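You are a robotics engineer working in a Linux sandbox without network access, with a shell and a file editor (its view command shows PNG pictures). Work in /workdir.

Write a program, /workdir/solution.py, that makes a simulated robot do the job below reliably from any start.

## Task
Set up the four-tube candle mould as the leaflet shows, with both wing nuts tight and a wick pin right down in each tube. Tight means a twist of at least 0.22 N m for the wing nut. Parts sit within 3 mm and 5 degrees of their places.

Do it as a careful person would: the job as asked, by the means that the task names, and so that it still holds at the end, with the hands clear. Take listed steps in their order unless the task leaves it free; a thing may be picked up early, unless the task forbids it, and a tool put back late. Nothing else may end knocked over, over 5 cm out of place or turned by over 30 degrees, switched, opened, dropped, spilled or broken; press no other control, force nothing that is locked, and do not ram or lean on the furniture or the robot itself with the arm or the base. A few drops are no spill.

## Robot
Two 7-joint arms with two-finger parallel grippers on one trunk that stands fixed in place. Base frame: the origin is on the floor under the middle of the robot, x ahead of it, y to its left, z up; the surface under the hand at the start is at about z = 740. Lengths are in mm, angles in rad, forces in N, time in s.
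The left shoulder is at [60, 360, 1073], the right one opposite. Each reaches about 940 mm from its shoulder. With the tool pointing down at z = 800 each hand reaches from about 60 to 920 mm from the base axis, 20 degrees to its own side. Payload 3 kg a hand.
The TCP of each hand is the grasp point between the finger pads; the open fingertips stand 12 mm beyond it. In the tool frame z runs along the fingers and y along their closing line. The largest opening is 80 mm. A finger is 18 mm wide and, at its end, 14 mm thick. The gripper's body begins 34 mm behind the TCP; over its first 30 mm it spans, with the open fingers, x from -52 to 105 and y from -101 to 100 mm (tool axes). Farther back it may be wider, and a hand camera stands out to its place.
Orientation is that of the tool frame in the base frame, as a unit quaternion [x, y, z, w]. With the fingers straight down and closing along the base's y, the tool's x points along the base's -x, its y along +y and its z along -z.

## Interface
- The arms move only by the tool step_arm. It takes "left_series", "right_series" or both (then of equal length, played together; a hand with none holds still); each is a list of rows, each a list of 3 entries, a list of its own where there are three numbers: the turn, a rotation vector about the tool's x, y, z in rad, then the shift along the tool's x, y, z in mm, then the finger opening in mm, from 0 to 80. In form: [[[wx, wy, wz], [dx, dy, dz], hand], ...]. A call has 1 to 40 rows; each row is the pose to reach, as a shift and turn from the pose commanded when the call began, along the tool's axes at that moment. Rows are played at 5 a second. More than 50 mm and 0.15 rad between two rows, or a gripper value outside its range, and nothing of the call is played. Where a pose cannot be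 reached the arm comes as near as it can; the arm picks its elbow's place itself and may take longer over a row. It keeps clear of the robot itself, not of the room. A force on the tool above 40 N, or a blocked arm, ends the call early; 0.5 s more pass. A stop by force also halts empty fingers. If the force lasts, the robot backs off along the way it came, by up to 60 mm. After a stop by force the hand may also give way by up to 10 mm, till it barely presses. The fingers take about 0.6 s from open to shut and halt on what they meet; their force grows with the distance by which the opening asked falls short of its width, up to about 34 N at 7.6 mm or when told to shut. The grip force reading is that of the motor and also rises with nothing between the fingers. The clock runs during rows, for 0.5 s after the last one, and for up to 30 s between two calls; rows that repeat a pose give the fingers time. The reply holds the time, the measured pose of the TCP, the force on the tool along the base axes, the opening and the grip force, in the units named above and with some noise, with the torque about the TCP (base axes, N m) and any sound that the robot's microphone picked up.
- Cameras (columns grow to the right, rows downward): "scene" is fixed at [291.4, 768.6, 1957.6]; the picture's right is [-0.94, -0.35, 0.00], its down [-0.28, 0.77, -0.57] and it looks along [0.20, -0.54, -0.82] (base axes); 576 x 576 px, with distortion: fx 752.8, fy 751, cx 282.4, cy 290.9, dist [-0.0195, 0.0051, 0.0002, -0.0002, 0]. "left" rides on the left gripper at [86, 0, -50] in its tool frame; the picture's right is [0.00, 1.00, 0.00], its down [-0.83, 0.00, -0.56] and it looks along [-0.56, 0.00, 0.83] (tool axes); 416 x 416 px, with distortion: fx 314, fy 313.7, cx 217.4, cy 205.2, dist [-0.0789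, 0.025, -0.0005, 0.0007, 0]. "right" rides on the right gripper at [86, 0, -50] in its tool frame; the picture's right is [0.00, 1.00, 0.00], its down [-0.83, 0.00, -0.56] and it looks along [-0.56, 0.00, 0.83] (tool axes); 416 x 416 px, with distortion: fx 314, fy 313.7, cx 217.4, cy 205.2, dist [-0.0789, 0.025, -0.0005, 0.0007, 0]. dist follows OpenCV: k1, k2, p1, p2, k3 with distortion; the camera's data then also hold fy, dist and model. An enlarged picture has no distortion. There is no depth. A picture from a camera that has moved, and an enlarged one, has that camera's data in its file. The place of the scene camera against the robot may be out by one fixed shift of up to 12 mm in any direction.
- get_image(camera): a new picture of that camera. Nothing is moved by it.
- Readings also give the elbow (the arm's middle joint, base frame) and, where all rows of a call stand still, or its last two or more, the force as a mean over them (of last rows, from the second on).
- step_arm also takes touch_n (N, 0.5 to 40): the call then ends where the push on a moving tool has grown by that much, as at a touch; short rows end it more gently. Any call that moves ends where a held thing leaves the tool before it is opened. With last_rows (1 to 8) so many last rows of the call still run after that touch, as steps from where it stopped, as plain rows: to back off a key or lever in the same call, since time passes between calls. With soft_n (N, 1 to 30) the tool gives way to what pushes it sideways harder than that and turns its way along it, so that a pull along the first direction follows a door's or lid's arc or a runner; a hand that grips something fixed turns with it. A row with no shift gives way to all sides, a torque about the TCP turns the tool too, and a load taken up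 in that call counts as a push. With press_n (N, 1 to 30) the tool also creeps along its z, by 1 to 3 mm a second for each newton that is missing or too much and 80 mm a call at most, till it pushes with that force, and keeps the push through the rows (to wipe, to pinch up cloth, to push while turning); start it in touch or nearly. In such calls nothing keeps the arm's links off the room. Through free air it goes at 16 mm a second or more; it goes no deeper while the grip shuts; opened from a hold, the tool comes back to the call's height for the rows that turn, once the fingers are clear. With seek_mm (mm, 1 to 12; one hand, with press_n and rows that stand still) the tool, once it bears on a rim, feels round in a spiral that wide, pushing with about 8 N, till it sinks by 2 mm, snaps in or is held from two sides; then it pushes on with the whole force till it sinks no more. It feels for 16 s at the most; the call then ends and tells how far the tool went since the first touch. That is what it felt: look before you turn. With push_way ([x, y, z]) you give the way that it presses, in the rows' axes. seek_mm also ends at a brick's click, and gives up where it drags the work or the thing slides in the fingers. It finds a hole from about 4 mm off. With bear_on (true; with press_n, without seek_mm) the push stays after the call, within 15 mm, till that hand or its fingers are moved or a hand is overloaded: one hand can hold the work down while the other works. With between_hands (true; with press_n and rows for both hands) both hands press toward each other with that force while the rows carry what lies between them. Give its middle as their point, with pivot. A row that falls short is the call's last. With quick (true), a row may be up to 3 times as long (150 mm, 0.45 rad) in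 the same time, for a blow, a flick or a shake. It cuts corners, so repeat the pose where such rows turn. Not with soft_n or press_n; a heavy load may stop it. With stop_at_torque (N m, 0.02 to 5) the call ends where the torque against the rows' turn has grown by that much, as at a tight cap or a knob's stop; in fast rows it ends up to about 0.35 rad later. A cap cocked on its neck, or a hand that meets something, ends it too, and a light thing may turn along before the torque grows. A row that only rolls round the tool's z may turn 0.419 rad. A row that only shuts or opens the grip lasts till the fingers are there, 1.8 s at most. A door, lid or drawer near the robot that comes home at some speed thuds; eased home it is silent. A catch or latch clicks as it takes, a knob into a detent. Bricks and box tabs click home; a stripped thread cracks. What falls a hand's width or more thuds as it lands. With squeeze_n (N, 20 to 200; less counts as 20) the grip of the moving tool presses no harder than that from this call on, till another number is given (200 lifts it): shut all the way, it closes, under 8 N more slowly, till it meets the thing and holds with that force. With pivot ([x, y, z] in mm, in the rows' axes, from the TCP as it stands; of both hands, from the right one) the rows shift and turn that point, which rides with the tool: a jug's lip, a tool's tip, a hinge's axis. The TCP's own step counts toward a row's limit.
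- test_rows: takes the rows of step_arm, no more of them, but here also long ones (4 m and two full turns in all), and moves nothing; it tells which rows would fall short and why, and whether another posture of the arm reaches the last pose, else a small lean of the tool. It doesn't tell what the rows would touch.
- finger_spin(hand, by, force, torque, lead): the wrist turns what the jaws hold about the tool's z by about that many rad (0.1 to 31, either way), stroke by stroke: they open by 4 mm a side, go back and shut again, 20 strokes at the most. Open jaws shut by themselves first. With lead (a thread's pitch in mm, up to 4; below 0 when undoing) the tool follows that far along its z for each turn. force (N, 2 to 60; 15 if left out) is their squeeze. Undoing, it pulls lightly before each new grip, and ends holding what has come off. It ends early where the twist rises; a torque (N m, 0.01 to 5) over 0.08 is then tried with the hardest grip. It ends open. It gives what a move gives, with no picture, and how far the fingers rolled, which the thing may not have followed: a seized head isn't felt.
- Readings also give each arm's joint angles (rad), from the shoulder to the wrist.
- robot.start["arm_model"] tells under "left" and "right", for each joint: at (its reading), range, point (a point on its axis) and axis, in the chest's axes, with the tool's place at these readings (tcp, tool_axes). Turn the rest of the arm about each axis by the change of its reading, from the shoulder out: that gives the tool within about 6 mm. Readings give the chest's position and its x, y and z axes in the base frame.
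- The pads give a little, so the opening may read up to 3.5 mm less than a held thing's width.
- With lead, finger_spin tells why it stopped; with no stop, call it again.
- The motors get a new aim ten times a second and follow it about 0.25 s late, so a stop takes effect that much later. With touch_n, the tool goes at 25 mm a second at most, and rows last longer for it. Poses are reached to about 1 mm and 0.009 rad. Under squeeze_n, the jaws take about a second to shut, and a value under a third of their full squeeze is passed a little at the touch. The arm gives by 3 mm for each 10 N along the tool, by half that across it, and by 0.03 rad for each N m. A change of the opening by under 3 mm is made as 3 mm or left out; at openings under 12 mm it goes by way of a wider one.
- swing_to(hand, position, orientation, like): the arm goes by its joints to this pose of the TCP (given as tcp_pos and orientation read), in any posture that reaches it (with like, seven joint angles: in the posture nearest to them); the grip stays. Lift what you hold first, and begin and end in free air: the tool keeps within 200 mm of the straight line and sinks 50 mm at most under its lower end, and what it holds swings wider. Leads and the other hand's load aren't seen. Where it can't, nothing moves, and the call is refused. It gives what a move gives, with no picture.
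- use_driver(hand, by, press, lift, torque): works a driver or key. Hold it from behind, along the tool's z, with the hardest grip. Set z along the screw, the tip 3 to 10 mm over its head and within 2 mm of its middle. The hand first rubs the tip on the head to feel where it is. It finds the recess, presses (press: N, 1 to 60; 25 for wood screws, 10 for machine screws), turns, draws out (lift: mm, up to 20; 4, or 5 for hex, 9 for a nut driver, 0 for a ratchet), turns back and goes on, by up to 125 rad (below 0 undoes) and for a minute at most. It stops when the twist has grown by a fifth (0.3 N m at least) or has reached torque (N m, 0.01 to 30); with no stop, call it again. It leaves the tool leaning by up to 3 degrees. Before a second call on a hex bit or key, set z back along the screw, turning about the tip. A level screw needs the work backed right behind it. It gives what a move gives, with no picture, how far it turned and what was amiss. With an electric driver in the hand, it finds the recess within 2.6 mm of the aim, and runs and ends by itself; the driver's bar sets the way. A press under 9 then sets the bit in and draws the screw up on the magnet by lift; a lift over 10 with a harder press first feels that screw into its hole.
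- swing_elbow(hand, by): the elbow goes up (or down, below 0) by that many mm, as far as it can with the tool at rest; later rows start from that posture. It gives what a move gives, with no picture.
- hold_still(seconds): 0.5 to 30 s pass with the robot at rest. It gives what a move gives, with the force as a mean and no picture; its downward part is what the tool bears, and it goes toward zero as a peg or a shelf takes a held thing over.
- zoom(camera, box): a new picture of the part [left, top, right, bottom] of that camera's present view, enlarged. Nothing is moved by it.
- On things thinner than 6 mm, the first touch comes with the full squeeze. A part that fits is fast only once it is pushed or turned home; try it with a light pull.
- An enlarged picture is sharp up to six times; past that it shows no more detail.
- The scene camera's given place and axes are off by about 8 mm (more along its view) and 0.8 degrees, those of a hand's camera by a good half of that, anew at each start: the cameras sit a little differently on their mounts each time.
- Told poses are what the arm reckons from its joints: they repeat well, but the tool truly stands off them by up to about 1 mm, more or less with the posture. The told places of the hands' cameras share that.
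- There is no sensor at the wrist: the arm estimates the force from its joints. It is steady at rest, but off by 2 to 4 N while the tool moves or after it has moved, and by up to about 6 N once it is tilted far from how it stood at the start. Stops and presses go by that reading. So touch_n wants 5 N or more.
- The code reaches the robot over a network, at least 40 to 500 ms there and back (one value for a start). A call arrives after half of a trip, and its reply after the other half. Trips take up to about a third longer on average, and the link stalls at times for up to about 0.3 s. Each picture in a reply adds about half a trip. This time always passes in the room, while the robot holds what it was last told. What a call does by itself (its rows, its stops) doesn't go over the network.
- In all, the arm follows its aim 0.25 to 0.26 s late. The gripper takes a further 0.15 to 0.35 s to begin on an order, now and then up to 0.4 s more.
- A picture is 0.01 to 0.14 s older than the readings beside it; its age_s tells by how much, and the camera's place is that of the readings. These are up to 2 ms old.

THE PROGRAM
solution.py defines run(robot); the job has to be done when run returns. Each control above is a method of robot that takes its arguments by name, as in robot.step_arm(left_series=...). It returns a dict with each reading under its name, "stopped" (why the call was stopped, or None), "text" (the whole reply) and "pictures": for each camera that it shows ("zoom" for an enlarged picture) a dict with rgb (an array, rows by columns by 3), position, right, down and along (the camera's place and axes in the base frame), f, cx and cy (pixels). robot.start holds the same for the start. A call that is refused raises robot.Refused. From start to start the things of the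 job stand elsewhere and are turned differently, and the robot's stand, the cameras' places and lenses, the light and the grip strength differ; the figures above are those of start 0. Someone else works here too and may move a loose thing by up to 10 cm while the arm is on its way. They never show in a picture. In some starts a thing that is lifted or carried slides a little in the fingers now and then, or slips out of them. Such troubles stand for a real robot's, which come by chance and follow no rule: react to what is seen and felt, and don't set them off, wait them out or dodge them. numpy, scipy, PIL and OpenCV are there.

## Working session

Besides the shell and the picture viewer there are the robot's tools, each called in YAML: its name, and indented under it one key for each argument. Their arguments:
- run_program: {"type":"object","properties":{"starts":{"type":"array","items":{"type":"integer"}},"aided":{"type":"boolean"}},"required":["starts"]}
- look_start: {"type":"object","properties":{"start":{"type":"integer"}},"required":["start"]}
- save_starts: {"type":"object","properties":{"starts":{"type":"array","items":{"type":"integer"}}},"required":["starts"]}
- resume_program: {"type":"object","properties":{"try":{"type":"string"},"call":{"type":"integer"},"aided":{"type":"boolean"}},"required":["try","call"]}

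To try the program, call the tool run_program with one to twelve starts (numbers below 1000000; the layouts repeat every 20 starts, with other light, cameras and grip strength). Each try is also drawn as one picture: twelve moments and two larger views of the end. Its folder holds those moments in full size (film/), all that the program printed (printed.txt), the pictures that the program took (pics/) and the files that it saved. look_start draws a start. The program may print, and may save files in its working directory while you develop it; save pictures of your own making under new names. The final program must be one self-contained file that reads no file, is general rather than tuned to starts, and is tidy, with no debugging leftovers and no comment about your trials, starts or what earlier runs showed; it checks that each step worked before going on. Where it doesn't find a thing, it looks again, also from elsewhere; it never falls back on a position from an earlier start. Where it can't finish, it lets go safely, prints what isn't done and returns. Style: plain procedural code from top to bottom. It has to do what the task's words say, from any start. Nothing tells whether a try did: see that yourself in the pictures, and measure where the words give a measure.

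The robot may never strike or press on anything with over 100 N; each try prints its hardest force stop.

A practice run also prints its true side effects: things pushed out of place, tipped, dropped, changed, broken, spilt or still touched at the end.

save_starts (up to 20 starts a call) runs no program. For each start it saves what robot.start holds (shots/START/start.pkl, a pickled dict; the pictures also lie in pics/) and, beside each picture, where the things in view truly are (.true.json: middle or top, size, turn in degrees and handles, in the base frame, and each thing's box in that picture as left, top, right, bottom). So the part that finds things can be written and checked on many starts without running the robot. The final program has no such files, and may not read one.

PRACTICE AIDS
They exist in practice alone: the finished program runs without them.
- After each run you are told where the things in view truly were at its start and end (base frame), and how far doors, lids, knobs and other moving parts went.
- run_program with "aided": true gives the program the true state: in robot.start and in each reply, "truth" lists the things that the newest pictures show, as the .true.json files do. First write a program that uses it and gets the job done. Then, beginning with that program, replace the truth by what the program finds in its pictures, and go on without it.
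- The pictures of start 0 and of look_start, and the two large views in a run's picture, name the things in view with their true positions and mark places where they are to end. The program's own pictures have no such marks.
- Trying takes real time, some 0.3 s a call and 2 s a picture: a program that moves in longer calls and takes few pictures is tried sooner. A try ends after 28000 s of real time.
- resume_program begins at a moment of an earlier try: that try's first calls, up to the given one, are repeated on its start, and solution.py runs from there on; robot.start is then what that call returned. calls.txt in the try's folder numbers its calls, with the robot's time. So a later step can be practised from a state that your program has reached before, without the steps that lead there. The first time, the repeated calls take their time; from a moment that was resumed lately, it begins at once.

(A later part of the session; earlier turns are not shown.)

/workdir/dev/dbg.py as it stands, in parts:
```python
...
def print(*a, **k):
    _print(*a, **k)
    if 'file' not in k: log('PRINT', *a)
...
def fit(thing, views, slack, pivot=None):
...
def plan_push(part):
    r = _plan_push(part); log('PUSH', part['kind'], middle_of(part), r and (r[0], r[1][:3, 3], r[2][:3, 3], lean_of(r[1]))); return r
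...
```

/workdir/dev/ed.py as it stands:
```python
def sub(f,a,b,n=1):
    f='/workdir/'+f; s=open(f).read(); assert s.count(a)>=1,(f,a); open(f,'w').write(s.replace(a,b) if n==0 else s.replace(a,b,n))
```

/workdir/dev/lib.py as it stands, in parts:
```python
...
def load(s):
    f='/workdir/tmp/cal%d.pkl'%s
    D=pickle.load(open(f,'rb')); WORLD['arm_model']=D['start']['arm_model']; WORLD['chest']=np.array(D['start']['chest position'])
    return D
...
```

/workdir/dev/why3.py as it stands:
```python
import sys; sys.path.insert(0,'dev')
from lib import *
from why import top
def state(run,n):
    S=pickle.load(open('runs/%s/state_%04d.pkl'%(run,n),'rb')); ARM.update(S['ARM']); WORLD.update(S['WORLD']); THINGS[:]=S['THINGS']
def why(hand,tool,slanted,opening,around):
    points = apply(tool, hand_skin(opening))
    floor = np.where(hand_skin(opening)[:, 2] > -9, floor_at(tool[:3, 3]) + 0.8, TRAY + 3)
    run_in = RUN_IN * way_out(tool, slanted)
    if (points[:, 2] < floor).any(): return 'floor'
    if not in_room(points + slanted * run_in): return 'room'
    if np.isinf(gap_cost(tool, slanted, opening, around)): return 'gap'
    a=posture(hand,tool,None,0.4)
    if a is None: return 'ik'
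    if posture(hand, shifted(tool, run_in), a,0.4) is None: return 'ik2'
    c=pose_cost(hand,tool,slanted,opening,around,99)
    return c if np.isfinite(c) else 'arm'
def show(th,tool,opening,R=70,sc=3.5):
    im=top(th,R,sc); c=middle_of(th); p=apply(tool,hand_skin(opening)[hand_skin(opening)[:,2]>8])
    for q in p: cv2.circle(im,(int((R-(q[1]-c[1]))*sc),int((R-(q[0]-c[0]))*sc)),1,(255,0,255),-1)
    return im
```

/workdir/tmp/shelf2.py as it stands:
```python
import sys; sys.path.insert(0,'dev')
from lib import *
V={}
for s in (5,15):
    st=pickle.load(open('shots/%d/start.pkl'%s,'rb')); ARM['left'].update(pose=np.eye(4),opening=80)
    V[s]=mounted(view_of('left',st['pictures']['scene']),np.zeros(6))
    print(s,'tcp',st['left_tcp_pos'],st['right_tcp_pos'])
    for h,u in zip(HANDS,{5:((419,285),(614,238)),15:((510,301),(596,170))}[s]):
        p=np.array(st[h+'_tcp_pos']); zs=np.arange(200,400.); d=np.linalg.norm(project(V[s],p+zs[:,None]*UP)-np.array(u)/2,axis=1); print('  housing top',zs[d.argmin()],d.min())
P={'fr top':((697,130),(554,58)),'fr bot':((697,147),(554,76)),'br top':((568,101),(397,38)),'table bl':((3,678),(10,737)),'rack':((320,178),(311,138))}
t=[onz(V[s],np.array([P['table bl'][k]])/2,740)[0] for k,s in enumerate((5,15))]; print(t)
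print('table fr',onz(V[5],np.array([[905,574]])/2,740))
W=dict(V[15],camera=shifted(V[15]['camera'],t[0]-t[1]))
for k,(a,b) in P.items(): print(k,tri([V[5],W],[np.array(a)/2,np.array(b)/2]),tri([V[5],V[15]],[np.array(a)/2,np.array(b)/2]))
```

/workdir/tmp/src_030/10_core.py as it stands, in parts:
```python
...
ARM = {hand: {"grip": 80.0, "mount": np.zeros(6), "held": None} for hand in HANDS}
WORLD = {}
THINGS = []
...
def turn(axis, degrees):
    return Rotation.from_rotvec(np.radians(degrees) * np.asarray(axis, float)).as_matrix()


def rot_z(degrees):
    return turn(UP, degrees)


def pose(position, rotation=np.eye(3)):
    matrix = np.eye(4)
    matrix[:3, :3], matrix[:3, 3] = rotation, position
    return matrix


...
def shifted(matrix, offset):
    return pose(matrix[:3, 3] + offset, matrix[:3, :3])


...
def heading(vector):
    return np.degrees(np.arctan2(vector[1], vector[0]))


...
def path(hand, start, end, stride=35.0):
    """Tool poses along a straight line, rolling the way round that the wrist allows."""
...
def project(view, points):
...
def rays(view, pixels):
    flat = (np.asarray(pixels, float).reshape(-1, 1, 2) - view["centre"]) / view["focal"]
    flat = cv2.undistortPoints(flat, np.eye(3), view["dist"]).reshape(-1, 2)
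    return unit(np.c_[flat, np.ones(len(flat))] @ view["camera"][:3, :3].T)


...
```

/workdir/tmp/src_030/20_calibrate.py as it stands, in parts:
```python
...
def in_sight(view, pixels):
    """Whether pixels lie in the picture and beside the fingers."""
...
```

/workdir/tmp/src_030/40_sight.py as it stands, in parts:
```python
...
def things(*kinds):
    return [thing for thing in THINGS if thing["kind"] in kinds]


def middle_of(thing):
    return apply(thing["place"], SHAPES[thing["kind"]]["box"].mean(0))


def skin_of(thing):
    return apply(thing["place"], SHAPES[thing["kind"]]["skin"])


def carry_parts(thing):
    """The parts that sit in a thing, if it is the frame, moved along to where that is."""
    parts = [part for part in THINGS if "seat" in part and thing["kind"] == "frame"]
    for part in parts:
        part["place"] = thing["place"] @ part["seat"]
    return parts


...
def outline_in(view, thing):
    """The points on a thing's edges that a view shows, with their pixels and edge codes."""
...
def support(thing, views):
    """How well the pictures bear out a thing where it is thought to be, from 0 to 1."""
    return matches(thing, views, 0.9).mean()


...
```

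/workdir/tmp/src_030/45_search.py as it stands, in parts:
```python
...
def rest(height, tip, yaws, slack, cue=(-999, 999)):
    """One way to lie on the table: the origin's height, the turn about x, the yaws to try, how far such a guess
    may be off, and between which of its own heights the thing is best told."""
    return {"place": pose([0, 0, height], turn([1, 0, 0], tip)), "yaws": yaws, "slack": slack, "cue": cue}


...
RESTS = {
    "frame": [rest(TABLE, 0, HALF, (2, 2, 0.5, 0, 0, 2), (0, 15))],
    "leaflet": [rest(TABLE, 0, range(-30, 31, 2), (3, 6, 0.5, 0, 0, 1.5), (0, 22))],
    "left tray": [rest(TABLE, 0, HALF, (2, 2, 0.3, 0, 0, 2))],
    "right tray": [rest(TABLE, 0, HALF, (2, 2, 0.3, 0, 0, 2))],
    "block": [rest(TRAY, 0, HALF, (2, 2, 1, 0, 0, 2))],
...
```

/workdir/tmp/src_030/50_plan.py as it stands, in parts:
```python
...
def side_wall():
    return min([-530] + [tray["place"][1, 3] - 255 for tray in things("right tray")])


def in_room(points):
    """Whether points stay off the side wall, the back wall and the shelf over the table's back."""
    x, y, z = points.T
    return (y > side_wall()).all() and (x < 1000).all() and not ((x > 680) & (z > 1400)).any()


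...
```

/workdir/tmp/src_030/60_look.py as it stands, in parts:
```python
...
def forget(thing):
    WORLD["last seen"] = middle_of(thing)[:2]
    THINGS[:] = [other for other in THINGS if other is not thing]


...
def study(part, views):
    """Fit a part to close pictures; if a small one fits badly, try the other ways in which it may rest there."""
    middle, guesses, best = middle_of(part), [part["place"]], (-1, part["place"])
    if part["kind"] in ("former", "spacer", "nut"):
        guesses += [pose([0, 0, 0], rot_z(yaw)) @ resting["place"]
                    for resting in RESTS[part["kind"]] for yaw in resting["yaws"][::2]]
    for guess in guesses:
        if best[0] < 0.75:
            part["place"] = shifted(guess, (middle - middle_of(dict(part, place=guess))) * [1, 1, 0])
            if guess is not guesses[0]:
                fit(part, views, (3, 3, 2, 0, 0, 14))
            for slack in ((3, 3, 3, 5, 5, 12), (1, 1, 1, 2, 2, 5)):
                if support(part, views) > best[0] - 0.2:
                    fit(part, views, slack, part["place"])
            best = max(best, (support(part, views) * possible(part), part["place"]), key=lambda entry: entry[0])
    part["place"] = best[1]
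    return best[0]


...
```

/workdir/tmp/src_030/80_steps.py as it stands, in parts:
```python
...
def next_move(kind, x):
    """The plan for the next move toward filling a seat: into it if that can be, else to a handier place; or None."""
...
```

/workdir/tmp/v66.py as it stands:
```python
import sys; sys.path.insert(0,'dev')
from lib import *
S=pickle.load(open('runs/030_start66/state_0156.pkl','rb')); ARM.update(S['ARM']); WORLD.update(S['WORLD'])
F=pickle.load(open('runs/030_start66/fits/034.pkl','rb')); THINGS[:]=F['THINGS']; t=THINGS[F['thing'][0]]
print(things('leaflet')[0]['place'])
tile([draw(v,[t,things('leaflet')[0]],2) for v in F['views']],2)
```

View /workdir/tmp/a.png

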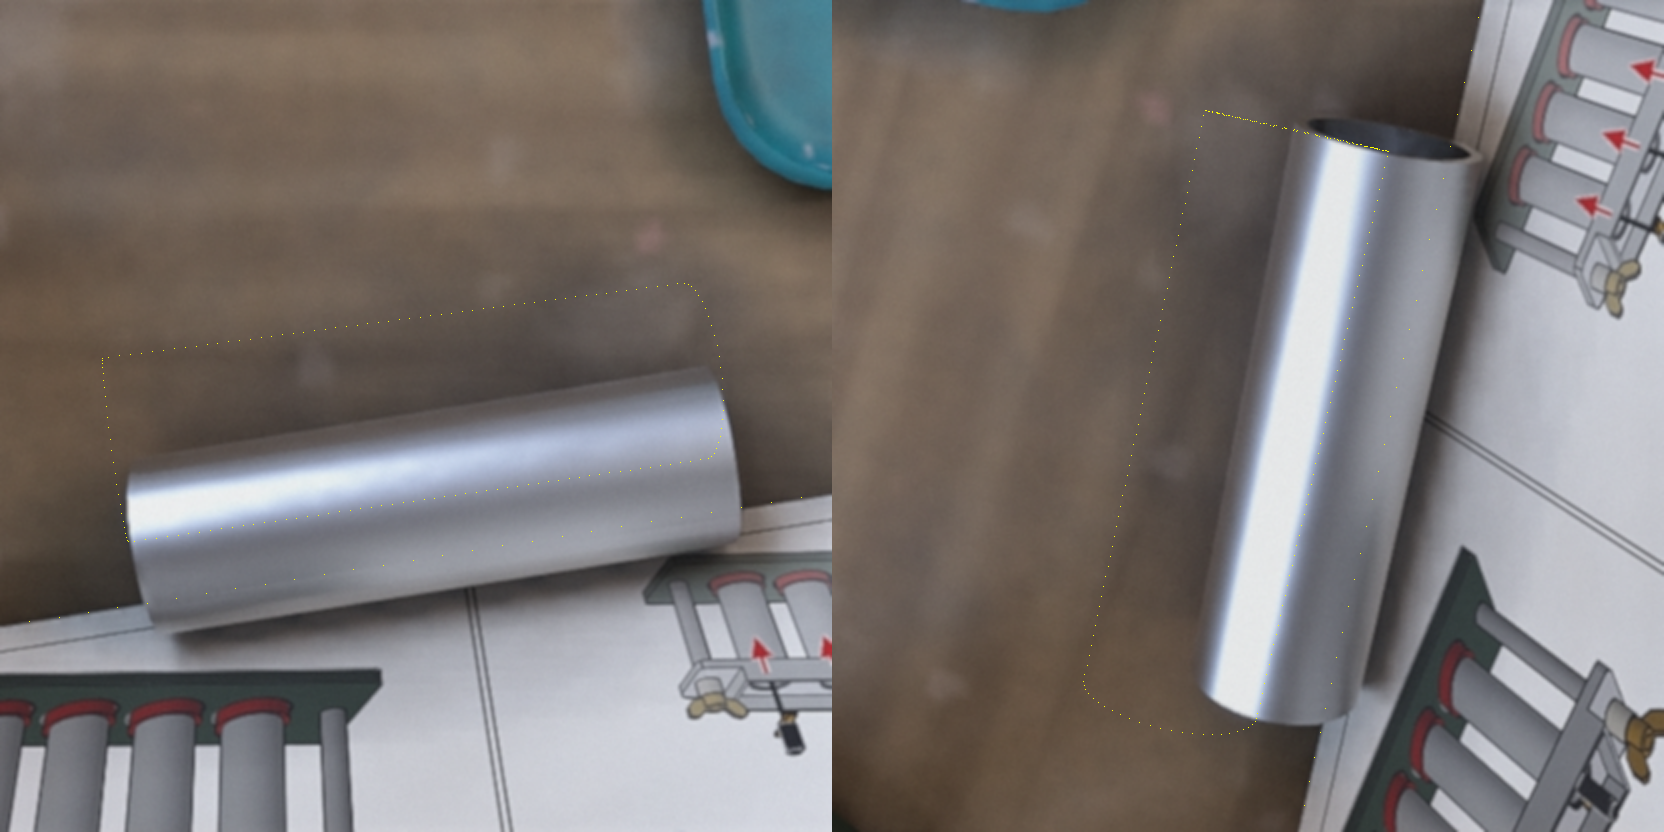

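```bash
cd /workdir && export OMP_NUM_THREADS=1 OPENBLAS_NUM_THREADS=1 && cat >> tmp/shelf2.py <<'E'
for u in ((657,156),(110,299)):
    d=rays(V[5],np.array(u)/2)[0]; e=V[5]['camera'][:3,3]
    for x in (740,780): print(u,e+d*(x-e[0])/d[0])
E
python3 tmp/shelf2.py | tail -4; cat dev/t_plan.py; cat dev/ed.py; grep -nE "CHECKPOINT|INJECT|Setback|PUSH|STUDY|search [a-z ]+ [0-9] \[\(" runs/030_start63/log.txt | cut -c1-200 | tail -60
```

```text
(657, 156) [ 740.   -487.39 1385.58]
(657, 156) [ 780.   -534.46 1371.12]
(110, 299) [ 740.    508.42 1385.52]
(110, 299) [ 780.    486.22 1371.07]
import sys; sys.path.insert(0,'dev')
from lib import *
from multiprocessing import Pool
cv2.setNumThreads(1)
def sethand(h,T):
    q=posture(h,T); ARM[h].update(pose=T,angles=q if q is not None else posture(h,T,None,0.4))
    if ARM[h]['held']: ARM[h]['held']['place']=T@ARM[h]['hold']
def do(P,up):
    th=P['thing']; h=P['hand']; T0=P['tool']; hold=np.linalg.inv(T0)@th['place']; T1=P['goal']@np.linalg.inv(hold); sethand(OTHER[h],PARK[OTHER[h]])
    txt='%s%s%.1f/%d%s'%(th['kind'][:2],h[0].upper(),P['cost'],lean_of(T0),'s'*P['slanted'])
    if isinstance(P['width'],int): txt+='P%d'%P['width']
    if not upright(th): txt+='>%d^%d'%(lean_of(T1),np.degrees(np.arccos(P['goal'][2,2]*.99999)))
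    way=way_out(T0,P['slanted']); rise=rise_over(th,T0,way); back=max(RUN_IN*P['slanted'],rise+20)
    if route(h,shifted(T0,back*way)) is None: txt+='(R0)'
    lift=70 if th['kind']=='pin' and upright(th) else back-15
    ARM[h].update(held=th,hold=hold); sethand(h,shifted(T0,4*UP+lift*way))
    if th['kind']=='nut' and P['seat'] is not None:
        _,st=best_sweep([h],th,P["seat"],np.linalg.inv(hold),165)
        if st is None: txt+='(SWEEP)'
        else: T1=mould()@st@np.linalg.inv(hold)
    if route(h,shifted(T1,up*UP)) is None: txt+='(R1)'; pickle.dump(dict(ARM=ARM,WORLD=WORLD,THINGS=THINGS,hand=h,target=shifted(T1,up*UP)),open('tmp/noroute%d.pkl'%S[0],'wb'))
    sethand(h,T1); ARM[h]['held']=None; sethand(h,shifted(T1,50*UP)); th['moves']=th.get('moves',0)+1
    return txt
S=[0]
def one(s):
    S[0]=s; sign=1 if s<20 else -1; s=s%20
    D=load(s); THINGS[:]=pickle.load(open('tmp/things%d.pkl'%s,'rb')); o=[]; t0=time.time()
    for t in things('pin'):
        if abs(depth_of(t))<4: t['place']=shifted(t['place'],depth_of(t)*UP)
    for t in things('nut'):
        if not upright(t): t['place']=t['place']@pose([0,0,0],rot_z(roll_of(t)+16.5*sign))
    for h in HANDS: ARM[h]['held']=None; sethand(h,PARK[h])
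    steps=[('former',x) for x in (-78,78,-26,26)]+[('tube',x) for x in (-78,78,-26,26)]+[('trough',0)]+[(k,x) for k in ('spacer','nut') for x in STUDS]+[('pin',x) for x in SLOTS]
    for kind,x in steps:
        if len(sys.argv)>2 and kind not in sys.argv[2]:
            th=[t for t in things(kind) if 'seat' not in t][0]; th['seat']=seat_of(kind,x); th['place']=mould()@th['seat']; continue
        for k in range(8):
            P=next_move(kind,x)
            if not P:
                pickle.dump(THINGS,open('tmp/stuck%d%s.pkl'%(s,kind),'wb'))
                o.append(kind+'NONE'); th=[t for t in things(kind) if 'seat' not in t][0]; th['seat']=seat_of(kind,x); th['place']=mould()@th['seat']; break
            th=P['thing']; tube=th['kind']=='pin' and P['goal'][2,2]>.8
            if P['seat'] is not None:
                tx=do(P,SEATS[kind][1]+32); th['seat']=P['seat']; th['place']=mould()@th['seat']
                if P['cost']>8 or '(' in tx or kind=='nut': o.append(tx)
                if kind=='nut':
                    hh=best_sweep([P['hand'],OTHER[P['hand']]],th,th['seat'],FLAT_GRIP,210)[0]
                    if hh!=P['hand']: o.append('(RATCHET %s)'%hh)
                break
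            o.append('~'+do(P,32+122*tube)); g=P['goal']; th['place']=g
            if g[2,2]>0.8: th['place']=pose([*g[:2,3],TABLE+137.2 if tube else floor_at(g[:3,3])],rot_z(heading(g[:3,0])))
        else: o.append(kind+'LOOP')
    print(S[0],'%.0fs'%(time.time()-t0),' '.join(o),flush=True)
if __name__=='__main__':
    with Pool(2) as p: p.map(one,eval(sys.argv[1]),1)
def sub(f,a,b,n=1):
    f='/workdir/'+f; s=open(f).read(); assert s.count(a)>=1,(f,a); open(f,'w').write(s.replace(a,b) if n==0 else s.replace(a,b,n))
126:[164 368] PRINT Setback: injected
134:[181 394] search tube 1 [([606, 238, 799], 0)]
139:[188 407] STUDY tube [606.37 237.7  798.96] tilt 0 worth 0.92
154:[205 440] CHECKPOINT tube -26
170:[224 480] CHECKPOINT tube 26
185:[242 516] CHECKPOINT trough 0
202:[264 560] CHECKPOINT spacer -125
217:[283 614] CHECKPOINT spacer 125
235:[311 712] INJECT DROP spacer [ 546.06 -121.84  949.53]
238:[313 715] PRINT Setback: injected
245:[329 739] search spacer 1 [([548, -108, 760], 89)]
249:[335 751] STUDY spacer [ 548.74 -107.96  763.48] tilt 90 worth 0.86
250:[335 751] PUSH spacer [ 548.74 -107.96  763.48] None
251:[335 751] PRINT Setback: no spacer can be brought to its seat
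257:[348 802] search spacer 1 [([548, -108, 760], 89)]
261:[354 813] STUDY spacer [ 548.61 -107.91  762.84] tilt 90 worth 0.84
262:[354 813] PUSH spacer [ 548.61 -107.91  762.84] None
263:[354 813] PRINT Setback: no spacer can be brought to its seat
276:[381 889] search spacer 1 [([548, -108, 761], 89)]
281:[388 906] STUDY spacer [ 548.55 -107.66  762.62] tilt 90 worth 0.86
282:[388 906] PUSH spacer [ 548.55 -107.66  762.62] None
283:[388 906] PRINT Setback: no spacer can be brought to its seat
295:[414 978] search spacer 1 [([549, -108, 760], 89)]
300:[421 992] STUDY spacer [ 548.5  -107.86  763.43] tilt 90 worth 0.86
301:[421 992] PUSH spacer [ 548.5  -107.86  763.43] None
302:[421 992] PRINT Setback: no spacer can be brought to its seat
303:[421 992] CHECKPOINT FAILED too many setbacks with the spacer
306:[424 1027] CHECKPOINT nut -125
310:[430 1035] STUDY nut [ 432.19 -344.84  752.52] tilt 90 worth 0.83
338:[463 1124] STUDY nut [ 417.64 -265.45  751.2 ] tilt 89 worth 0.89
436:[605 1375] CHECKPOINT pin -78
442:[614 1387] STUDY pin [ 704.84 -370.86  752.49] tilt 94 worth 0.72
460:[638 1460] STUDY pin [ 416.94 -126.44  745.99] tilt 88 worth 0.78
501:[677 1568] CHECKPOINT pin -26
509:[687 1596] INJECT DROP pin [ 589.12 -225.71 1026.99]
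513:[689 1599] PRINT Setback: injected
522:[707 1627] search pin 1 [([611, -181, 752], 94)]
528:[715 1651] STUDY pin [ 611.02 -181.75  752.81] tilt 94 worth 0.74
555:[749 1736] INJECT DROP pin [ 558.83  -16.28 1007.06]
559:[751 1739] PRINT Setback: injected
571:[773 1775] search pin 1 [([726, -126, 745], 88)]
577:[780 1796] STUDY pin [ 726.83 -126.32  745.91] tilt 88 worth 0.77
599:[799 1872] CHECKPOINT pin 26
621:[819 1950] CHECKPOINT pin 78
622:[819 1950] PUSH pin [ 726.83 -126.32  745.91] None
623:[819 1950] PRINT Setback: no pin can be brought to its seat
631:[835 2004] search pin 1 [([726, -126, 744], 87)]
637:[842 2023] STUDY pin [ 726.71 -125.99  745.16] tilt 88 worth 0.77
638:[842 2023] PUSH pin [ 726.71 -125.99  745.16] None
639:[842 2023] PRINT Setback: no pin can be brought to its seat
647:[856 2075] search pin 1 [([726, -126, 745], 88)]
653:[863 2094] STUDY pin [ 726.86 -125.85  744.76] tilt 88 worth 0.77
654:[863 2094] PUSH pin [ 726.86 -125.85  744.76] None
655:[863 2094] PRINT Setback: no pin can be brought to its seat
663:[877 2146] search pin 1 [([726, -126, 744], 87)]
669:[884 2164] STUDY pin [ 726.88 -126.22  744.93] tilt 88 worth 0.77
670:[884 2164] PUSH pin [ 726.88 -126.22  744.93] None
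671:[884 2164] PRINT Setback: no pin can be brought to its seat
672:[884 2164] CHECKPOINT FAILED too many setbacks with the pin
677:[888 2202] CHECKPOINT end
```

```bash
cd /workdir && export OMP_NUM_THREADS=1 OPENBLAS_NUM_THREADS=1 && python3 - <<'E'
import sys; sys.path.insert(0,'dev')
from ed import sub
sub('src/50_plan.py','''    """Whether points stay off the side wall, the back wall and the shelf over the table's back."""
    x, y, z = points.T
    return (y > side_wall()).all() and (x < 1000).all() and not ((x > 680) & (z > 1400)).any()
''','''    """Whether points stay off the side wall, the back wall, and the shelf on that with the brackets at its ends."""
    x, y, z = points.T
    at_shelf = (x > 680) & (z > np.where(np.abs(y) < 450, 1365, 1320))
    return (y > side_wall()).all() and (x < 1000).all() and not at_shelf.any()
''')
sub('src/60_look.py','''    """Fit a part to close pictures; if a small one fits badly, try the other ways in which it may rest there."""
    middle, guesses, best = middle_of(part), [part["place"]], (-1, part["place"])
    if part["kind"] in ("former", "spacer", "nut"):
        guesses += [pose([0, 0, 0], rot_z(yaw)) @ resting["place"]
                    for resting in RESTS[part["kind"]] for yaw in resting["yaws"][::2]]
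    for guess in guesses:
        if best[0] < 0.75:
            part["place"] = shifted(guess, (middle - middle_of(dict(part, place=guess))) * [1, 1, 0])
            if guess is not guesses[0]:
                fit(part, views, (3, 3, 2, 0, 0, 14))
''','''    """Fit a part to close pictures; if it fits badly, try places near by and other ways in which it may rest."""
    first, best = part["place"], (-1, part["place"])
    others = [pose([0, 0, 0], rot_z(yaw)) @ resting["place"] for resting in RESTS[part["kind"]]
              for yaw in resting["yaws"][::2] if part["kind"] in ("former", "spacer", "nut")]
    others = [shifted(place, (middle_of(part) - middle_of(dict(part, place=place))) * [1, 1, 0]) for place in others]
    others += [shifted(first, gap * rot_z(heading(first[:3, 2]))[:, 1]) for gap in (8, -8, 16, -16)]
    for guess in [first] + others:
        if best[0] < 0.75:
            part["place"] = guess
            if guess is not first:
                fit(part, views, (3, 3, 2, 0, 0, 14))
''')
E
cat >> tmp/v66.py <<'E'
for f in sorted(glob.glob('runs/030_start66/fits/*.pkl'))[33:47]:
    F=pickle.load(open(f,'rb')); THINGS[:]=F['THINGS']; t=THINGS[F['thing'][0]]
    a=middle_of(t); t0=time.time(); print(t['kind'],a,study(t,F['views']),middle_of(t),t['place'][:3,2],time.time()-t0)
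for x in things('tube'):
    if x is not t and 'seat' not in x: forget(x)
P=next_move('tube',78); print(P and (P['cost'],P['tool']))
t0=time.time(); print(plan_push(t),time.time()-t0)
E
python3 tmp/v66.py; cat dev/v_none.py; ls runs/030_start63/none*
```

```text
[[  0.99  -0.17   0.   696.07]
 [  0.17   0.99   0.   125.6 ]
 [  0.     0.     1.   740.04]
 [  0.     0.     0.     1.  ]]
tube [654.86 181.37 760.3 ] 0.40941971586340153 [653.88 181.61 763.76] [ 0.13 -0.98  0.18] 6.152665138244629
tube [676.62 186.75 758.62] 0.8290534803624046 [672.59 185.73 756.45] [ 0.17 -0.99  0.01] 0.9515037536621094
tube [676.76 186.57 758.3 ] 0.8166134218839963 [672.72 185.55 756.27] [ 0.16 -0.99  0.01] 1.908555507659912
tube [676.5  186.69 759.13] 0.8394247296431575 [672.6  185.76 757.1 ] [ 0.17 -0.99  0.  ] 2.5730631351470947
tube [676.62 186.95 758.99] 0.0 [676.51 186.96 758.84] [ 0.18 -0.98  0.01] 4.951717376708984
tube [654.88 181.63 761.55] 0.3988905192885234 [654.13 181.14 761.42] [ 0.15 -0.98  0.16] 6.144780158996582
tube [676.73 186.74 758.58] 0.8350201179779622 [672.76 185.75 756.86] [ 0.17 -0.99  0.01] 3.5394675731658936
tube [676.63 186.81 758.3 ] 0.8291588776805343 [672.56 185.69 756.43] [ 0.16 -0.99  0.01] 3.591240406036377
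tube [676.49 186.91 758.74] 0.4190868039827729 [653.87 182.04 765.86] [ 0.13 -0.98  0.16] 6.522443532943726
tube [655.79 180.31 754.54] 0.0 [655.93 179.7  752.3 ] [-0.13  0.97 -0.19] 5.874868631362915
tube [676.79 186.74 758.48] 0.8341492807288745 [672.74 185.72 756.48] [ 0.16 -0.99  0.01] 3.7992963790893555
tube [676.53 186.82 759.2 ] 0.3865561261571392 [653.5  182.01 764.3 ] [ 0.15 -0.98  0.13] 6.589275121688843
tube [541.4  438.67 799.06] 0.8513964795922645 [541.36 438.64 798.95] [0. 0. 1.] 0.5685086250305176
tube [523.8   53.84 862.59] 0.8809301405419837 [523.82  53.83 862.61] [0.01 0.   1.  ] 0.5965487957000732
(np.float64(0.05983863390191736), array([[ -0.83,   0.57,  -0.01, 524.09],
       [  0.57,   0.83,  -0.  ,  53.83],
       [  0.01,  -0.  ,  -1.  , 905.61],
       [  0.  ,   0.  ,   0.  ,   1.  ]]))
('left', array([[ -0.83,   0.57,   0.  , 565.25],
       [  0.57,   0.83,   0.  ,  25.45],
       [  0.  ,   0.  ,  -1.  , 915.71],
       [  0.  ,   0.  ,   0.  ,   1.  ]]), array([[ -0.83,   0.57,   0.  , 523.17],
       [  0.57,   0.83,   0.  ,  54.27],
       [  0.  ,   0.  ,  -1.  , 915.71],
       [  0.  ,   0.  ,   0.  ,   1.  ]])) 104.44371771812439
import sys; sys.path.insert(0,'dev')
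from why3 import *
from collections import Counter
def none(f):
    S=pickle.load(open(f,'rb')); ARM.update(S['ARM']); WORLD.update(S['WORLD']); THINGS[:]=S['THINGS']; return S['kind'],S['x']
if __name__=='__main__':
    ims=[]
    for f in sys.argv[1:]:
        kind,x=none(f); ths=[t for t in things(kind) if 'seat' not in t]
        if not ths: print(f,'not known'); continue
        th=ths[0]; around=surroundings(th); C=Counter()
        for e,tool,w in (grips(th)+pinches(th))[::7]:
            for sl in (False,True):
                r=why('left' if tool[1,3]>0 else 'right',tool,sl,int(w)+5,around); C[r if isinstance(r,str) else 'ok']+=1
        print(f,kind,middle_of(th),th['place'][:3,2],dict(C),[t['place'][:3,3] for t in things('leaflet')])
        ims.append(top(th,190,1.3))
    tile(ims,3)
runs/030_start63/none_0335.pkl
runs/030_start63/none_0354.pkl
runs/030_start63/none_0388.pkl
runs/030_start63/none_0421.pkl
runs/030_start63/none_0819.pkl
runs/030_start63/none_0842.pkl
runs/030_start63/none_0863.pkl
runs/030_start63/none_0884.pkl
```

```bash
cd /workdir && export OMP_NUM_THREADS=1 OPENBLAS_NUM_THREADS=1 && cat > tmp/v66.py <<'E'
import sys; sys.path.insert(0,'dev')
from lib import *
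S=pickle.load(open('runs/030_start66/state_0156.pkl','rb')); ARM.update(S['ARM']); WORLD.update(S['WORLD'])
for f,m in zip(sorted(glob.glob('runs/030_start66/fits/*.pkl'))[33:39],[(657,182,758),(666,184,759),(665,183,759),(665,183,758),(665,184,758),(653,182,759)]):
    F=pickle.load(open(f,'rb')); THINGS[:]=F['THINGS']; t=THINGS[F['thing'][0]]
    t['place']=pose([0,0,0],rot_z(9)@turn([1,0,0],88)); t['place']=shifted(t['place'],m-middle_of(t))
    a=middle_of(t); t0=time.time(); print(t['kind'],a,study(t,F['views']),middle_of(t),t['place'][:3,2],time.time()-t0)
for x in things('tube'):
    if x is not t and 'seat' not in x: forget(x)
t0=time.time();P=next_move('tube',78); print(P and (P['cost'],P['tool']),time.time()-t0)
t0=time.time(); print(plan_push(t),time.time()-t0)
E
python3 tmp/v66.py & python3 dev/v_none.py runs/030_start63/none_0335.pkl runs/030_start63/none_0819.pkl; wait
```

```text
runs/030_start63/none_0335.pkl spacer [ 548.74 -107.96  763.48] [ 0.65  0.76 -0.  ] {'floor': 60, 'gap': 658} [array([742.24, -72.76, 740.07])]
runs/030_start63/none_0819.pkl pin [ 726.83 -126.32  745.91] [-0.12  0.99  0.03] {'floor': 70, 'gap': 194} [array([742.24, -72.76, 740.07])]
tube [657. 182. 758.] 0.41568951176985763 [653.95 181.64 763.53] [ 0.14 -0.97  0.18] 3.8859751224517822
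tube [666. 184. 759.] 0.8224749588507291 [672.59 185.74 756.43] [ 0.17 -0.99  0.01] 0.5974838733673096
tube [665. 183. 759.] 0.8164675349365872 [672.72 185.55 756.29] [ 0.17 -0.99  0.01] 0.5836756229400635
tube [665. 183. 758.] 0.8382663026025485 [672.59 185.78 757.17] [ 0.16 -0.99  0.  ] 0.592308759689331
tube [665. 184. 758.] 0.8355967043702309 [672.63 185.9  756.84] [ 0.16 -0.99  0.01] 0.8560950756072998
tube [653. 182. 759.] 0.4130176558994572 [654.23 181.75 764.16] [ 0.13 -0.98  0.17] 5.701714515686035
None 23.245424032211304
('left', array([[ -0.99,  -0.13,   0.1 , 683.72],
       [ -0.13,   0.99,   0.01, 185.59],
       [ -0.1 ,   0.  ,  -0.99, 794.66],
       [  0.  ,   0.  ,   0.  ,   1.  ]]), array([[ -0.99,  -0.13,   0.1 , 622.24],
       [ -0.13,   0.99,   0.01, 177.58],
       [ -0.1 ,   0.  ,  -0.99, 794.66],
       [  0.  ,   0.  ,   0.  ,   1.  ]])) 45.176923513412476
```

View /workdir/tmp/a.png

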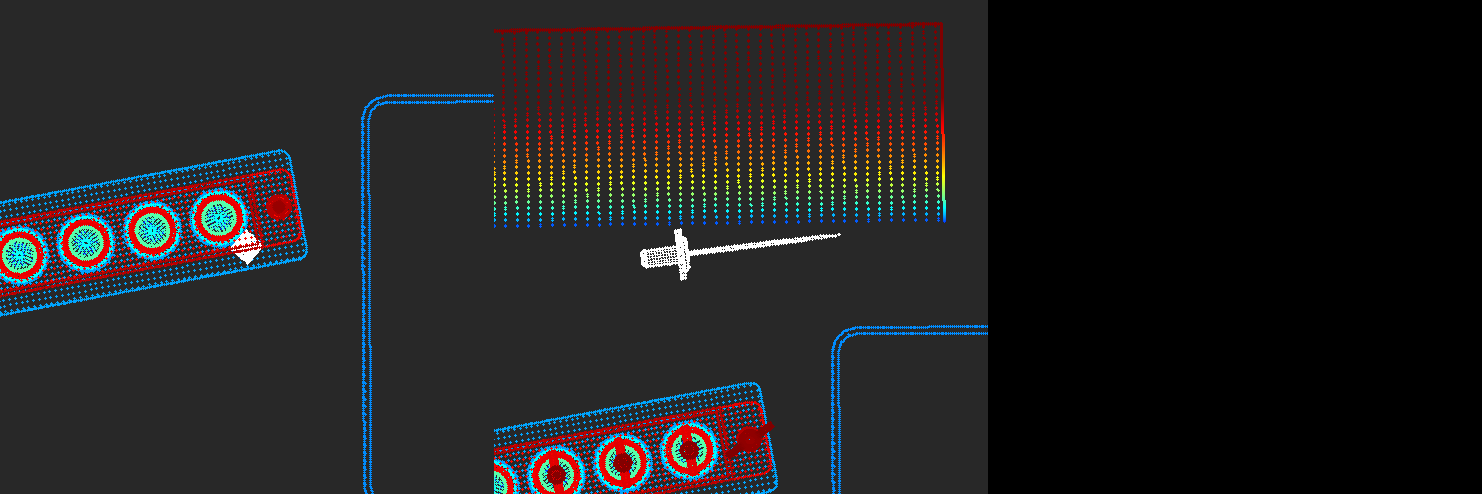

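```bash
cd /workdir && export OMP_NUM_THREADS=1 OPENBLAS_NUM_THREADS=1 && python3 - <<'E'
import sys; sys.path.insert(0,'dev')
from ed import sub
sub('src/60_look.py','''            if guess is not first:
                fit(part, views, (3, 3, 2, 0, 0, 14))
''','''            if guess is not first:
                fit(part, views, (3, 3, 2, 0, 0, 14) if small else (2, 2, 1, 0, 0, 3))
''')
sub('src/60_look.py','''    first, best = part["place"], (-1, part["place"])
    others = [pose([0, 0, 0], rot_z(yaw)) @ resting["place"] for resting in RESTS[part["kind"]]
              for yaw in resting["yaws"][::2] if part["kind"] in ("former", "spacer", "nut")]
''','''    first, best, small = part["place"], (-1, part["place"]), part["kind"] in ("former", "spacer", "nut")
    others = [pose([0, 0, 0], rot_z(yaw)) @ resting["place"]
              for resting in RESTS[part["kind"]] for yaw in resting["yaws"][::2] if small]
''')
sub('src/60_look.py','for gap in (8, -8, 16, -16)]','for gap in (6, -6, 12, -12, 18, -18)]')
E
sed -i '/^for x in things/,$d' tmp/v66.py; python3 tmp/v66.py
```

```text
tube [657. 182. 758.] 0.8252771985564487 [672.59 185.8  756.43] [ 0.16 -0.99  0.01] 2.0869219303131104
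tube [666. 184. 759.] 0.8224749588507291 [672.59 185.74 756.43] [ 0.17 -0.99  0.01] 0.8949916362762451
tube [665. 183. 759.] 0.8164675349365872 [672.72 185.55 756.29] [ 0.17 -0.99  0.01] 0.8902840614318848
tube [665. 183. 758.] 0.8382663026025485 [672.59 185.78 757.17] [ 0.16 -0.99  0.  ] 0.671212911605835
tube [665. 184. 758.] 0.8355967043702309 [672.63 185.9  756.84] [ 0.16 -0.99  0.01] 0.5642890930175781
tube [653. 182. 759.] 0.817129812042948 [672.55 185.76 756.83] [ 0.17 -0.99  0.01] 4.4216461181640625
```

```bash
cd /workdir && cat dev/mk_find.py dev/t_find.py; ls tmp/find* | head -80; cat src/20_calibrate.py | sed -n 1,40p
```

```text
import sys,re,json,os; sys.path.insert(0,'dev')
from lib import *
for run in sorted(glob.glob('runs/%s_start*'%sys.argv[1])):
    if not os.path.exists(run+'/log.txt') or not glob.glob(run+'/state_*'): continue
    L=open(run+'/log.txt').read().split('\n')
    if any('RESTORED' in l for l in L): continue
    calls=[int(l.split()[0]) for l in open(run+'/calls.txt') if 'get_image' in l]
    pics=sorted([f for f in glob.glob(run+'/pics/*.png') if 'zoom' not in f and '/000_' not in f],key=lambda f:int(os.path.basename(f).split('_')[0]))
    if len(calls)!=len(pics): print(run,'count',len(calls),len(pics)); 
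    S=pickle.load(open(sorted(glob.glob(run+'/state_*'))[0],'rb')); ARM.update(S['ARM']); last=None; prev=22; cnt=0
    for l in L:
        m=re.match(r'\[(\d+) \d+\]\s+fit#(\d+)',l)
        if m: last=int(m[2])
        m=re.match(r'\[(\d+) \d+\] search (\w+) (\d) (.*)',l)
        if m and int(m[1])>24 and last and (cnt<14 or m[2]=="trough" and cnt<20):
            n=int(m[1]); views=[]
            if n!=prev: lo,prev=prev,n
            for c,f in list(zip(calls,pics)):
                if lo<c<=n:
                    h='left' if 'left' in f else 'right'; J=json.load(open(f[:-3]+'json')); J['rgb']=cv2.imread(f)[...,::-1].copy(); v=view_of(h,J); lens=ARM[h]['lens']
                    v['tool']=v['told']@np.linalg.inv(lens['told'])@lens['tool']; v['opening']=80; views.append(mounted(v,ARM[h]['mount']))
            fp='%s/fits/%03d.pkl'%(run,last)
            if not views or not os.path.exists(fp): continue
            F=pickle.load(open(fp,'rb')); c=views[0]['camera']; spot=(c[:3,3]+c[:3,2]*(TRAY-c[2,3])/c[2,2])[:2]
            T=[t for t in F['THINGS'] if not (t is F['me'] and t['kind']==m[2] and 'seat' not in t)]
            if m[2]=='frame': T=[t for t in T if t['kind']!='frame']
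            pickle.dump(dict(views=views[-4:],THINGS=T,kind=m[2],count=int(m[3]),was=m[4],spot=spot,WORLD=S['WORLD']),open('tmp/find/%s_%04d_%s.pkl'%(run[5:].replace('start',''),n,m[2]),'wb')); cnt+=1
import sys,os; sys.path.insert(0,'dev')
from lib import *
from multiprocessing import Pool
cv2.setNumThreads(1)
def case(f):
    D=pickle.load(open(f,'rb')); WORLD.update(D['WORLD']); THINGS[:]=D['THINGS']
    chart=table_map(D['views'],D['spot'],(230,230)); THINGS[:]=[t for t in THINGS if not has_gone(t,D['views'])]; return D,chart
def one(f):
    D,chart=case(f); t0=time.time(); R=search(chart,D['kind'],D['count']); o=[]
    for t in R:
        v=best_views(D['views'],t,5); o.append('%s ^%d y%d e%.2f c%.2f'%(np.round(middle_of(t)).astype(int),np.degrees(np.arccos(t['place'][2,2]*.99999)),heading(t['place'][:3,2]),support(t,v),colour_share(t,v)))
    return '%s %.0fs was %s now %s'%(os.path.basename(f)[:-4],time.time()-t0,D['was'],' | '.join(o))
if __name__=='__main__':
    with Pool(2) as p:
        for r in p.imap(one,[f for a in sys.argv[1:] for f in sorted(glob.glob('tmp/find/*%s*'%a))]): print(r,flush=True)
tmp/find0.txt

tmp/find:
023_23_0637_pin.pkl
023_41_0430_nut.pkl
023_46_0043_former.pkl
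023_55_0304_nut.pkl
023_55_0339_nut.pkl
023_55_0742_pin.pkl
023_71_0285_nut.pkl
024_29_0446_nut.pkl
024_29_0471_nut.pkl
024_32_0183_tube.pkl
024_61_0590_pin.pkl
024_75_0323_nut.pkl
024_75_0344_nut.pkl
024_75_0684_pin.pkl
025_40_0107_former.pkl
025_47_0100_former.pkl
025_48_0109_former.pkl
025_48_0130_former.pkl
025_48_0170_former.pkl
025_52_0637_pin.pkl
025_81_0272_nut.pkl
025_95_0088_former.pkl
025_95_0161_tube.pkl
028_43_0053_former.pkl
028_43_0239_former.pkl
028_43_0358_former.pkl
028_50_0546_pin.pkl
028_53_0047_former.pkl
028_53_0451_nut.pkl
028_54_0245_spacer.pkl
028_54_0259_spacer.pkl
028_54_0273_spacer.pkl
028_54_0286_spacer.pkl
028_54_0299_spacer.pkl
028_54_0312_spacer.pkl
028_54_0326_spacer.pkl
028_54_0339_spacer.pkl
028_54_0353_spacer.pkl
028_54_0367_spacer.pkl
028_54_0381_spacer.pkl
028_54_0394_spacer.pkl
028_72_0427_nut.pkl
028_72_0461_nut.pkl
029_63_0074_former.pkl
029_63_0209_tube.pkl
029_63_0255_tube.pkl
029_63_0276_tube.pkl
029_63_0388_spacer.pkl
029_63_0400_spacer.pkl
029_63_0414_spacer.pkl
029_63_0432_spacer.pkl
029_63_0873_pin.pkl
029_65_0045_former.pkl
029_65_0258_spacer.pkl
029_65_0290_spacer.pkl
029_65_0312_spacer.pkl
029_65_0363_spacer.pkl
029_65_0384_spacer.pkl
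029_65_0406_spacer.pkl
029_65_0480_nut.pkl
029_65_0513_nut.pkl
029_69_0139_former.pkl
029_69_0211_tube.pkl
029_69_0228_tube.pkl
029_69_0243_tube.pkl
029_69_0274_tube.pkl
029_69_0291_tube.pkl
029_69_0306_tube.pkl
029_69_0324_tube.pkl
029_69_0342_tube.pkl
029_69_0357_tube.pkl
029_69_0372_tube.pkl
029_69_0428_tube.pkl
029_69_0550_trough.pkl
029_74_0048_former.pkl
029_74_0082_former.pkl
029_74_0098_former.pkl


# ---------------------------------------------------------------- where each camera sits on its hand

def in_sight(view, pixels):
    """Whether pixels lie in the picture and beside the fingers."""
    size = view["rgb"].shape[0]
    free = np.ones((size, size), np.uint8)
    for low, high in hand_boxes(view["opening"])[:4]:
        corners = np.stack(np.meshgrid(*np.array([low - 1.0, high + 1.0]).T), -1).reshape(-1, 3)
        outline = cv2.convexHull(project(view, apply(view["tool"], corners)).astype(np.int32))
        cv2.fillConvexPoly(free, outline, 0)
    free[[0, 1, -2, -1]] = free[:, [0, 1, -2, -1]] = 0
    index = np.clip(np.rint(pixels), 0, size - 1).astype(int)
    return free[index[..., 1], index[..., 0]] > 0


def flattened(view, image, xs, ys, height):
    """An image as it would look from straight above if all lay at one height, and where it is seen."""
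    points = np.stack(np.broadcast_arrays(xs[None, :], ys[:, None], height), -1)
    pixels = project(view, points).astype(np.float32)
    return cv2.remap(image, pixels[..., 0], pixels[..., 1], cv2.INTER_LINEAR), in_sight(view, pixels)


def follow_specks(views, middle, reach):
    """The pixels at which small features near the table show in each view; NaN where they do not."""
    xs, ys, half = middle[0] + np.arange(-280, 280), middle[1] + np.arange(-280, 280), 10
    maps, seen = [], []
    for view in views:
        grey, valid = flattened(view, np.sqrt(view["rgb"].mean(-1, dtype=np.float32)), xs, ys, TRAY)
        maps.append(cv2.GaussianBlur(grey, (0, 0), 1.0) - cv2.GaussianBlur(grey, (0, 0), 5.0))
        inner = cv2.erode(valid.astype(np.uint8), np.ones((25, 25), np.uint8))
        seen.append(inner * np.pad(np.ones((480, 480), np.uint8), 40))
    tracks = []
    for column, row in cv2.goodFeaturesToTrack(np.clip(maps[0], -0.4, 0.4), 500, 0.02, 12, mask=seen[0],
                                               blockSize=7).reshape(-1, 2).astype(int):
        patch = maps[0][row - half:row + half + 1, column - half:column + half + 1]
        track = np.full((len(views), 2), np.nan)
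        for k, view in enumerate(views):
            wide = half + reach
```

```bash
cd /workdir && export OMP_NUM_THREADS=1 OPENBLAS_NUM_THREADS=1 && python3 dev/mk_find.py 030 && cat > dev/t_seated.py <<'E'
import sys,os; sys.path.insert(0,'dev')
from lib import *
from multiprocessing import Pool
cv2.setNumThreads(1)
def one(f):
    D=pickle.load(open(f,'rb')); WORLD.update(D['WORLD']); THINGS[:]=D['THINGS']
    if not things('frame'): return
    frame=things('frame')[0]; views=[v for v in D['views'] if in_sight(v,project(v,skin_of(frame))).mean()>0.5]
    if len(views)<2 or not carry_parts(frame): return
    t0=time.time(); s0=support(frame,views); fit(frame,views,(2,2,0.5,0,0,1)); o=[]
    for t in carry_parts(frame):
        vs=[v for v in views if in_sight(v,project(v,skin_of(t))).mean()>0.9]; n=[len(outline_in(v,t)[0]) for v in vs]
        if sum(k>25 for k in n)>1: o.append('%s%02d'%(t['kind'][:2],100*support(t,vs)))
        else: o.append(t['kind'][:2]+'--')
    return '%s %.0fs d%.0f frame %.2f>%.2f %s'%(os.path.basename(f)[:-4],time.time()-t0,np.linalg.norm(D['spot']-frame['place'][:2,3]),s0,support(frame,views),' '.join(sorted(o)))
with Pool(2) as p:
    for r in p.imap(one,[f for a in sys.argv[1:] for f in sorted(glob.glob('tmp/find/*%s*'%a))]):
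        if r: print(r,flush=True)
E
python3 dev/t_seated.py 030_ 025_ 024_ 023_
```

```text
030_60_0204_tube 7s d122 frame 0.68>0.69 fo58 fo62 fo70 fo74 tu66 tu78
030_60_0236_tube 2s d271 frame 0.65>0.66 fo49 fo54 fo58 fo65 tu-- tu--
030_60_0289_tube 3s d224 frame 0.66>0.67 fo59 fo59 fo66 fo67 tu-- tu66
030_60_0399_tube 4s d219 frame 0.67>0.69 fo52 fo55 fo64 fo68 tu-- tu67 tu74
030_62_0093_former 2s d284 frame 0.72>0.74 fo65 fo66
030_62_0187_former 3s d110 frame 0.68>0.70 fo68 fo68 fo70
030_62_0262_tube 4s d156 frame 0.65>0.66 fo63 fo64 fo70 fo70 tu68
030_62_0325_tube 4s d86 frame 0.57>0.58 fo34 fo40 fo57 fo71 tu56 tu78
030_62_0455_spacer 3s d270 frame 0.68>0.69 fo-- fo-- fo42 fo45 tr-- tu-- tu-- tu-- tu75
030_63_0069_former 2s d223 frame 0.69>0.70 fo--
030_63_0181_tube 3s d257 frame 0.70>0.71 fo-- fo66 fo67 fo68 tu--
030_63_0329_spacer 14s d117 frame 0.70>0.72 fo55 fo65 fo66 fo68 sp72 tr74 tu-- tu52 tu71 tu72
030_63_0348_spacer 10s d103 frame 0.71>0.73 fo53 fo61 fo67 fo76 sp70 tr75 tu-- tu50 tu70 tu73
030_63_0368_spacer 10s d102 frame 0.72>0.73 fo52 fo65 fo67 fo78 sp70 tr74 tu-- tu51 tu67 tu71
030_63_0381_spacer 11s d134 frame 0.68>0.69 fo61 fo73 fo75 fo77 sp61 tr-- tu62 tu69 tu69 tu70
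030_63_0401_spacer 10s d102 frame 0.71>0.73 fo45 fo66 fo70 fo76 sp71 tr75 tu-- tu51 tu68 tu71
030_63_0414_spacer 8s d133 frame 0.67>0.68 fo59 fo75 fo75 fo76 sp61 tr-- tu65 tu65 tu66 tu69
030_63_0707_pin 10s d222 frame 0.62>0.63 fo-- fo30 fo63 fo71 nu49 pi41 sp44 tr-- tu-- tu-- tu-- tu--
030_63_0773_pin 13s d12 frame 0.70>0.70 fo55 fo58 fo60 fo61 nu52 pi37 sp46 tr84 tu-- tu-- tu-- tu--
030_63_0835_pin 12s d211 frame 0.56>0.58 fo-- fo50 fo52 fo57 nu59 pi38 pi38 sp50 tr-- tu-- tu-- tu47 tu49
030_63_0856_pin 11s d210 frame 0.57>0.59 fo-- fo48 fo50 fo61 nu61 pi-- pi39 pi41 sp50 tr-- tu-- tu-- tu48 tu56
030_63_0877_pin 12s d209 frame 0.57>0.59 fo-- fo50 fo51 fo55 nu61 pi-- pi38 pi38 sp58 tr-- tu-- tu-- tu50 tu54
030_64_0211_trough 7s d120 frame 0.67>0.68 fo62 fo65 fo67 fo72 tu64 tu69 tu72 tu73
030_64_0238_trough 7s d120 frame 0.68>0.68 fo61 fo67 fo71 fo72 tu66 tu66 tu72 tu73
030_64_0278_trough 7s d119 frame 0.56>0.57 fo58 fo69 fo73 fo77 tu08 tu60 tu68 tu71
030_64_0331_spacer 4s d249 frame 0.66>0.66 fo-- fo-- fo50 fo57 tr-- tu-- tu-- tu-- tu59
030_64_0385_spacer 7s d214 frame 0.61>0.61 fo47 fo62 fo62 fo76 sp53 tr-- tu-- tu21 tu46 tu61
030_64_0418_spacer 8s d204 frame 0.63>0.63 fo55 fo60 fo69 fo78 sp49 tr-- tu-- tu26 tu51 tu61
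030_66_0185_tube 6s d163 frame 0.67>0.72 fo68 fo69 fo73 fo73 tu61
030_66_0197_tube 5s d98 frame 0.67>0.70 fo72 fo72 fo74 fo76 tu63
030_66_0233_tube 3s d220 frame 0.68>0.72 fo-- fo66 fo68 fo71 tu71
030_66_0264_tube 4s d159 frame 0.70>0.72 fo69 fo70 fo71 fo73 tu67
030_66_0278_tube 3s d253 frame 0.68>0.70 fo-- fo-- fo65 fo65 tu77
030_66_0312_tube 4s d199 frame 0.68>0.71 fo64 fo65 fo67 fo69 tu80
030_66_0325_tube 3s d220 frame 0.68>0.72 fo-- fo65 fo68 fo69 tu74
030_66_0337_tube 4s d99 frame 0.67>0.71 fo71 fo73 fo74 fo75 tu64
030_66_0379_tube 4s d250 frame 0.69>0.71 fo-- fo-- fo66 fo66 tu76
030_66_1732_trough 6s d330 frame 0.70>0.73 fo70 fo70 fo72 fo75 tu71 tu73 tu78
030_66_1779_trough 7s d156 frame 0.70>0.72 fo66 fo71 fo71 fo78 tu69 tu71 tu74
030_66_1892_trough 7s d159 frame 0.64>0.68 fo63 fo68 fo68 fo69 tu68 tu70 tu72
030_67_0091_former 4s d80 frame 0.69>0.69 fo73 fo74
030_67_0258_spacer 3s d302 frame 0.68>0.69 fo-- fo-- fo-- fo51 tr-- tu-- tu-- tu-- tu66
030_67_0292_spacer 8s d197 frame 0.74>0.74 fo-- fo-- fo46 fo57 tr-- tu-- tu-- tu-- tu--
030_67_0345_spacer 6s d264 frame 0.68>0.68 fo-- fo44 fo51 fo56 sp59 tr-- tu-- tu-- tu56 tu69
030_67_0381_spacer 8s d214 frame 0.71>0.72 fo53 fo53 fo56 fo73 sp67 tr-- tu-- tu-- tu45 tu58
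030_76_0304_trough 7s d121 frame 0.66>0.70 fo57 fo65 fo66 fo68 tu63 tu74 tu75 tu77
030_76_0339_trough 7s d115 frame 0.67>0.71 fo61 fo63 fo68 fo68 tu63 tu74 tu78 tu78
030_76_0436_spacer 7s d192 frame 0.63>0.65 fo49 fo51 fo56 fo60 sp-- tr-- tu-- tu43 tu48 tu62
030_76_0619_nut 9s d140 frame 0.64>0.67 fo45 fo60 fo63 fo66 nu-- sp-- sp61 tr-- tu33 tu35 tu46 tu53
025_48_0109_former 1s d294 frame 0.66>0.69 fo-- fo-- fo71
025_48_0130_former 1s d290 frame 0.65>0.68 fo-- fo-- fo72
025_52_0637_pin 7s d213 frame 0.66>0.67 fo-- fo51 fo58 fo60 nu-- nu-- pi-- pi-- sp-- sp-- tr-- tu-- tu-- tu61 tu70
025_95_0088_former 2s d276 frame 0.73>0.73 fo-- fo69
024_29_0446_nut 9s d158 frame 0.64>0.64 fo59 fo61 fo66 fo66 nu-- sp44 sp61 tr-- tu37 tu45 tu56 tu59
024_29_0471_nut 10s d142 frame 0.65>0.65 fo61 fo64 fo64 fo70 nu-- sp-- sp58 tr72 tu34 tu40 tu48 tu51
024_32_0183_tube 4s d229 frame 0.59>0.60 fo-- fo25 fo63 fo65 tu-- tu72
024_75_0323_nut 3s d277 frame 0.63>0.65 fo-- fo56 fo56 fo63 sp-- sp-- tr-- tu-- tu-- tu-- tu--
024_75_0344_nut 2s d278 frame 0.62>0.63 fo-- fo53 fo54 fo58 sp-- sp-- tr-- tu-- tu-- tu-- tu--
023_23_0637_pin 7s d272 frame 0.63>0.65 fo-- fo58 fo63 fo67 nu-- nu46 sp-- sp57 tr-- tu-- tu-- tu-- tu71
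023_55_0304_nut 4s d237 frame 0.64>0.64 fo-- fo53 fo55 fo58 sp-- sp-- tr-- tu-- tu-- tu-- tu--
023_55_0339_nut 3s d238 frame 0.63>0.63 fo53 fo55 fo57 fo62 sp-- sp-- tr-- tu-- tu-- tu-- tu--
023_55_0742_pin 11s d30 frame 0.65>0.68 fo28 fo57 fo58 fo69 nu52 nu65 sp50 sp63 tr76 tu-- tu-- tu-- tu--
```

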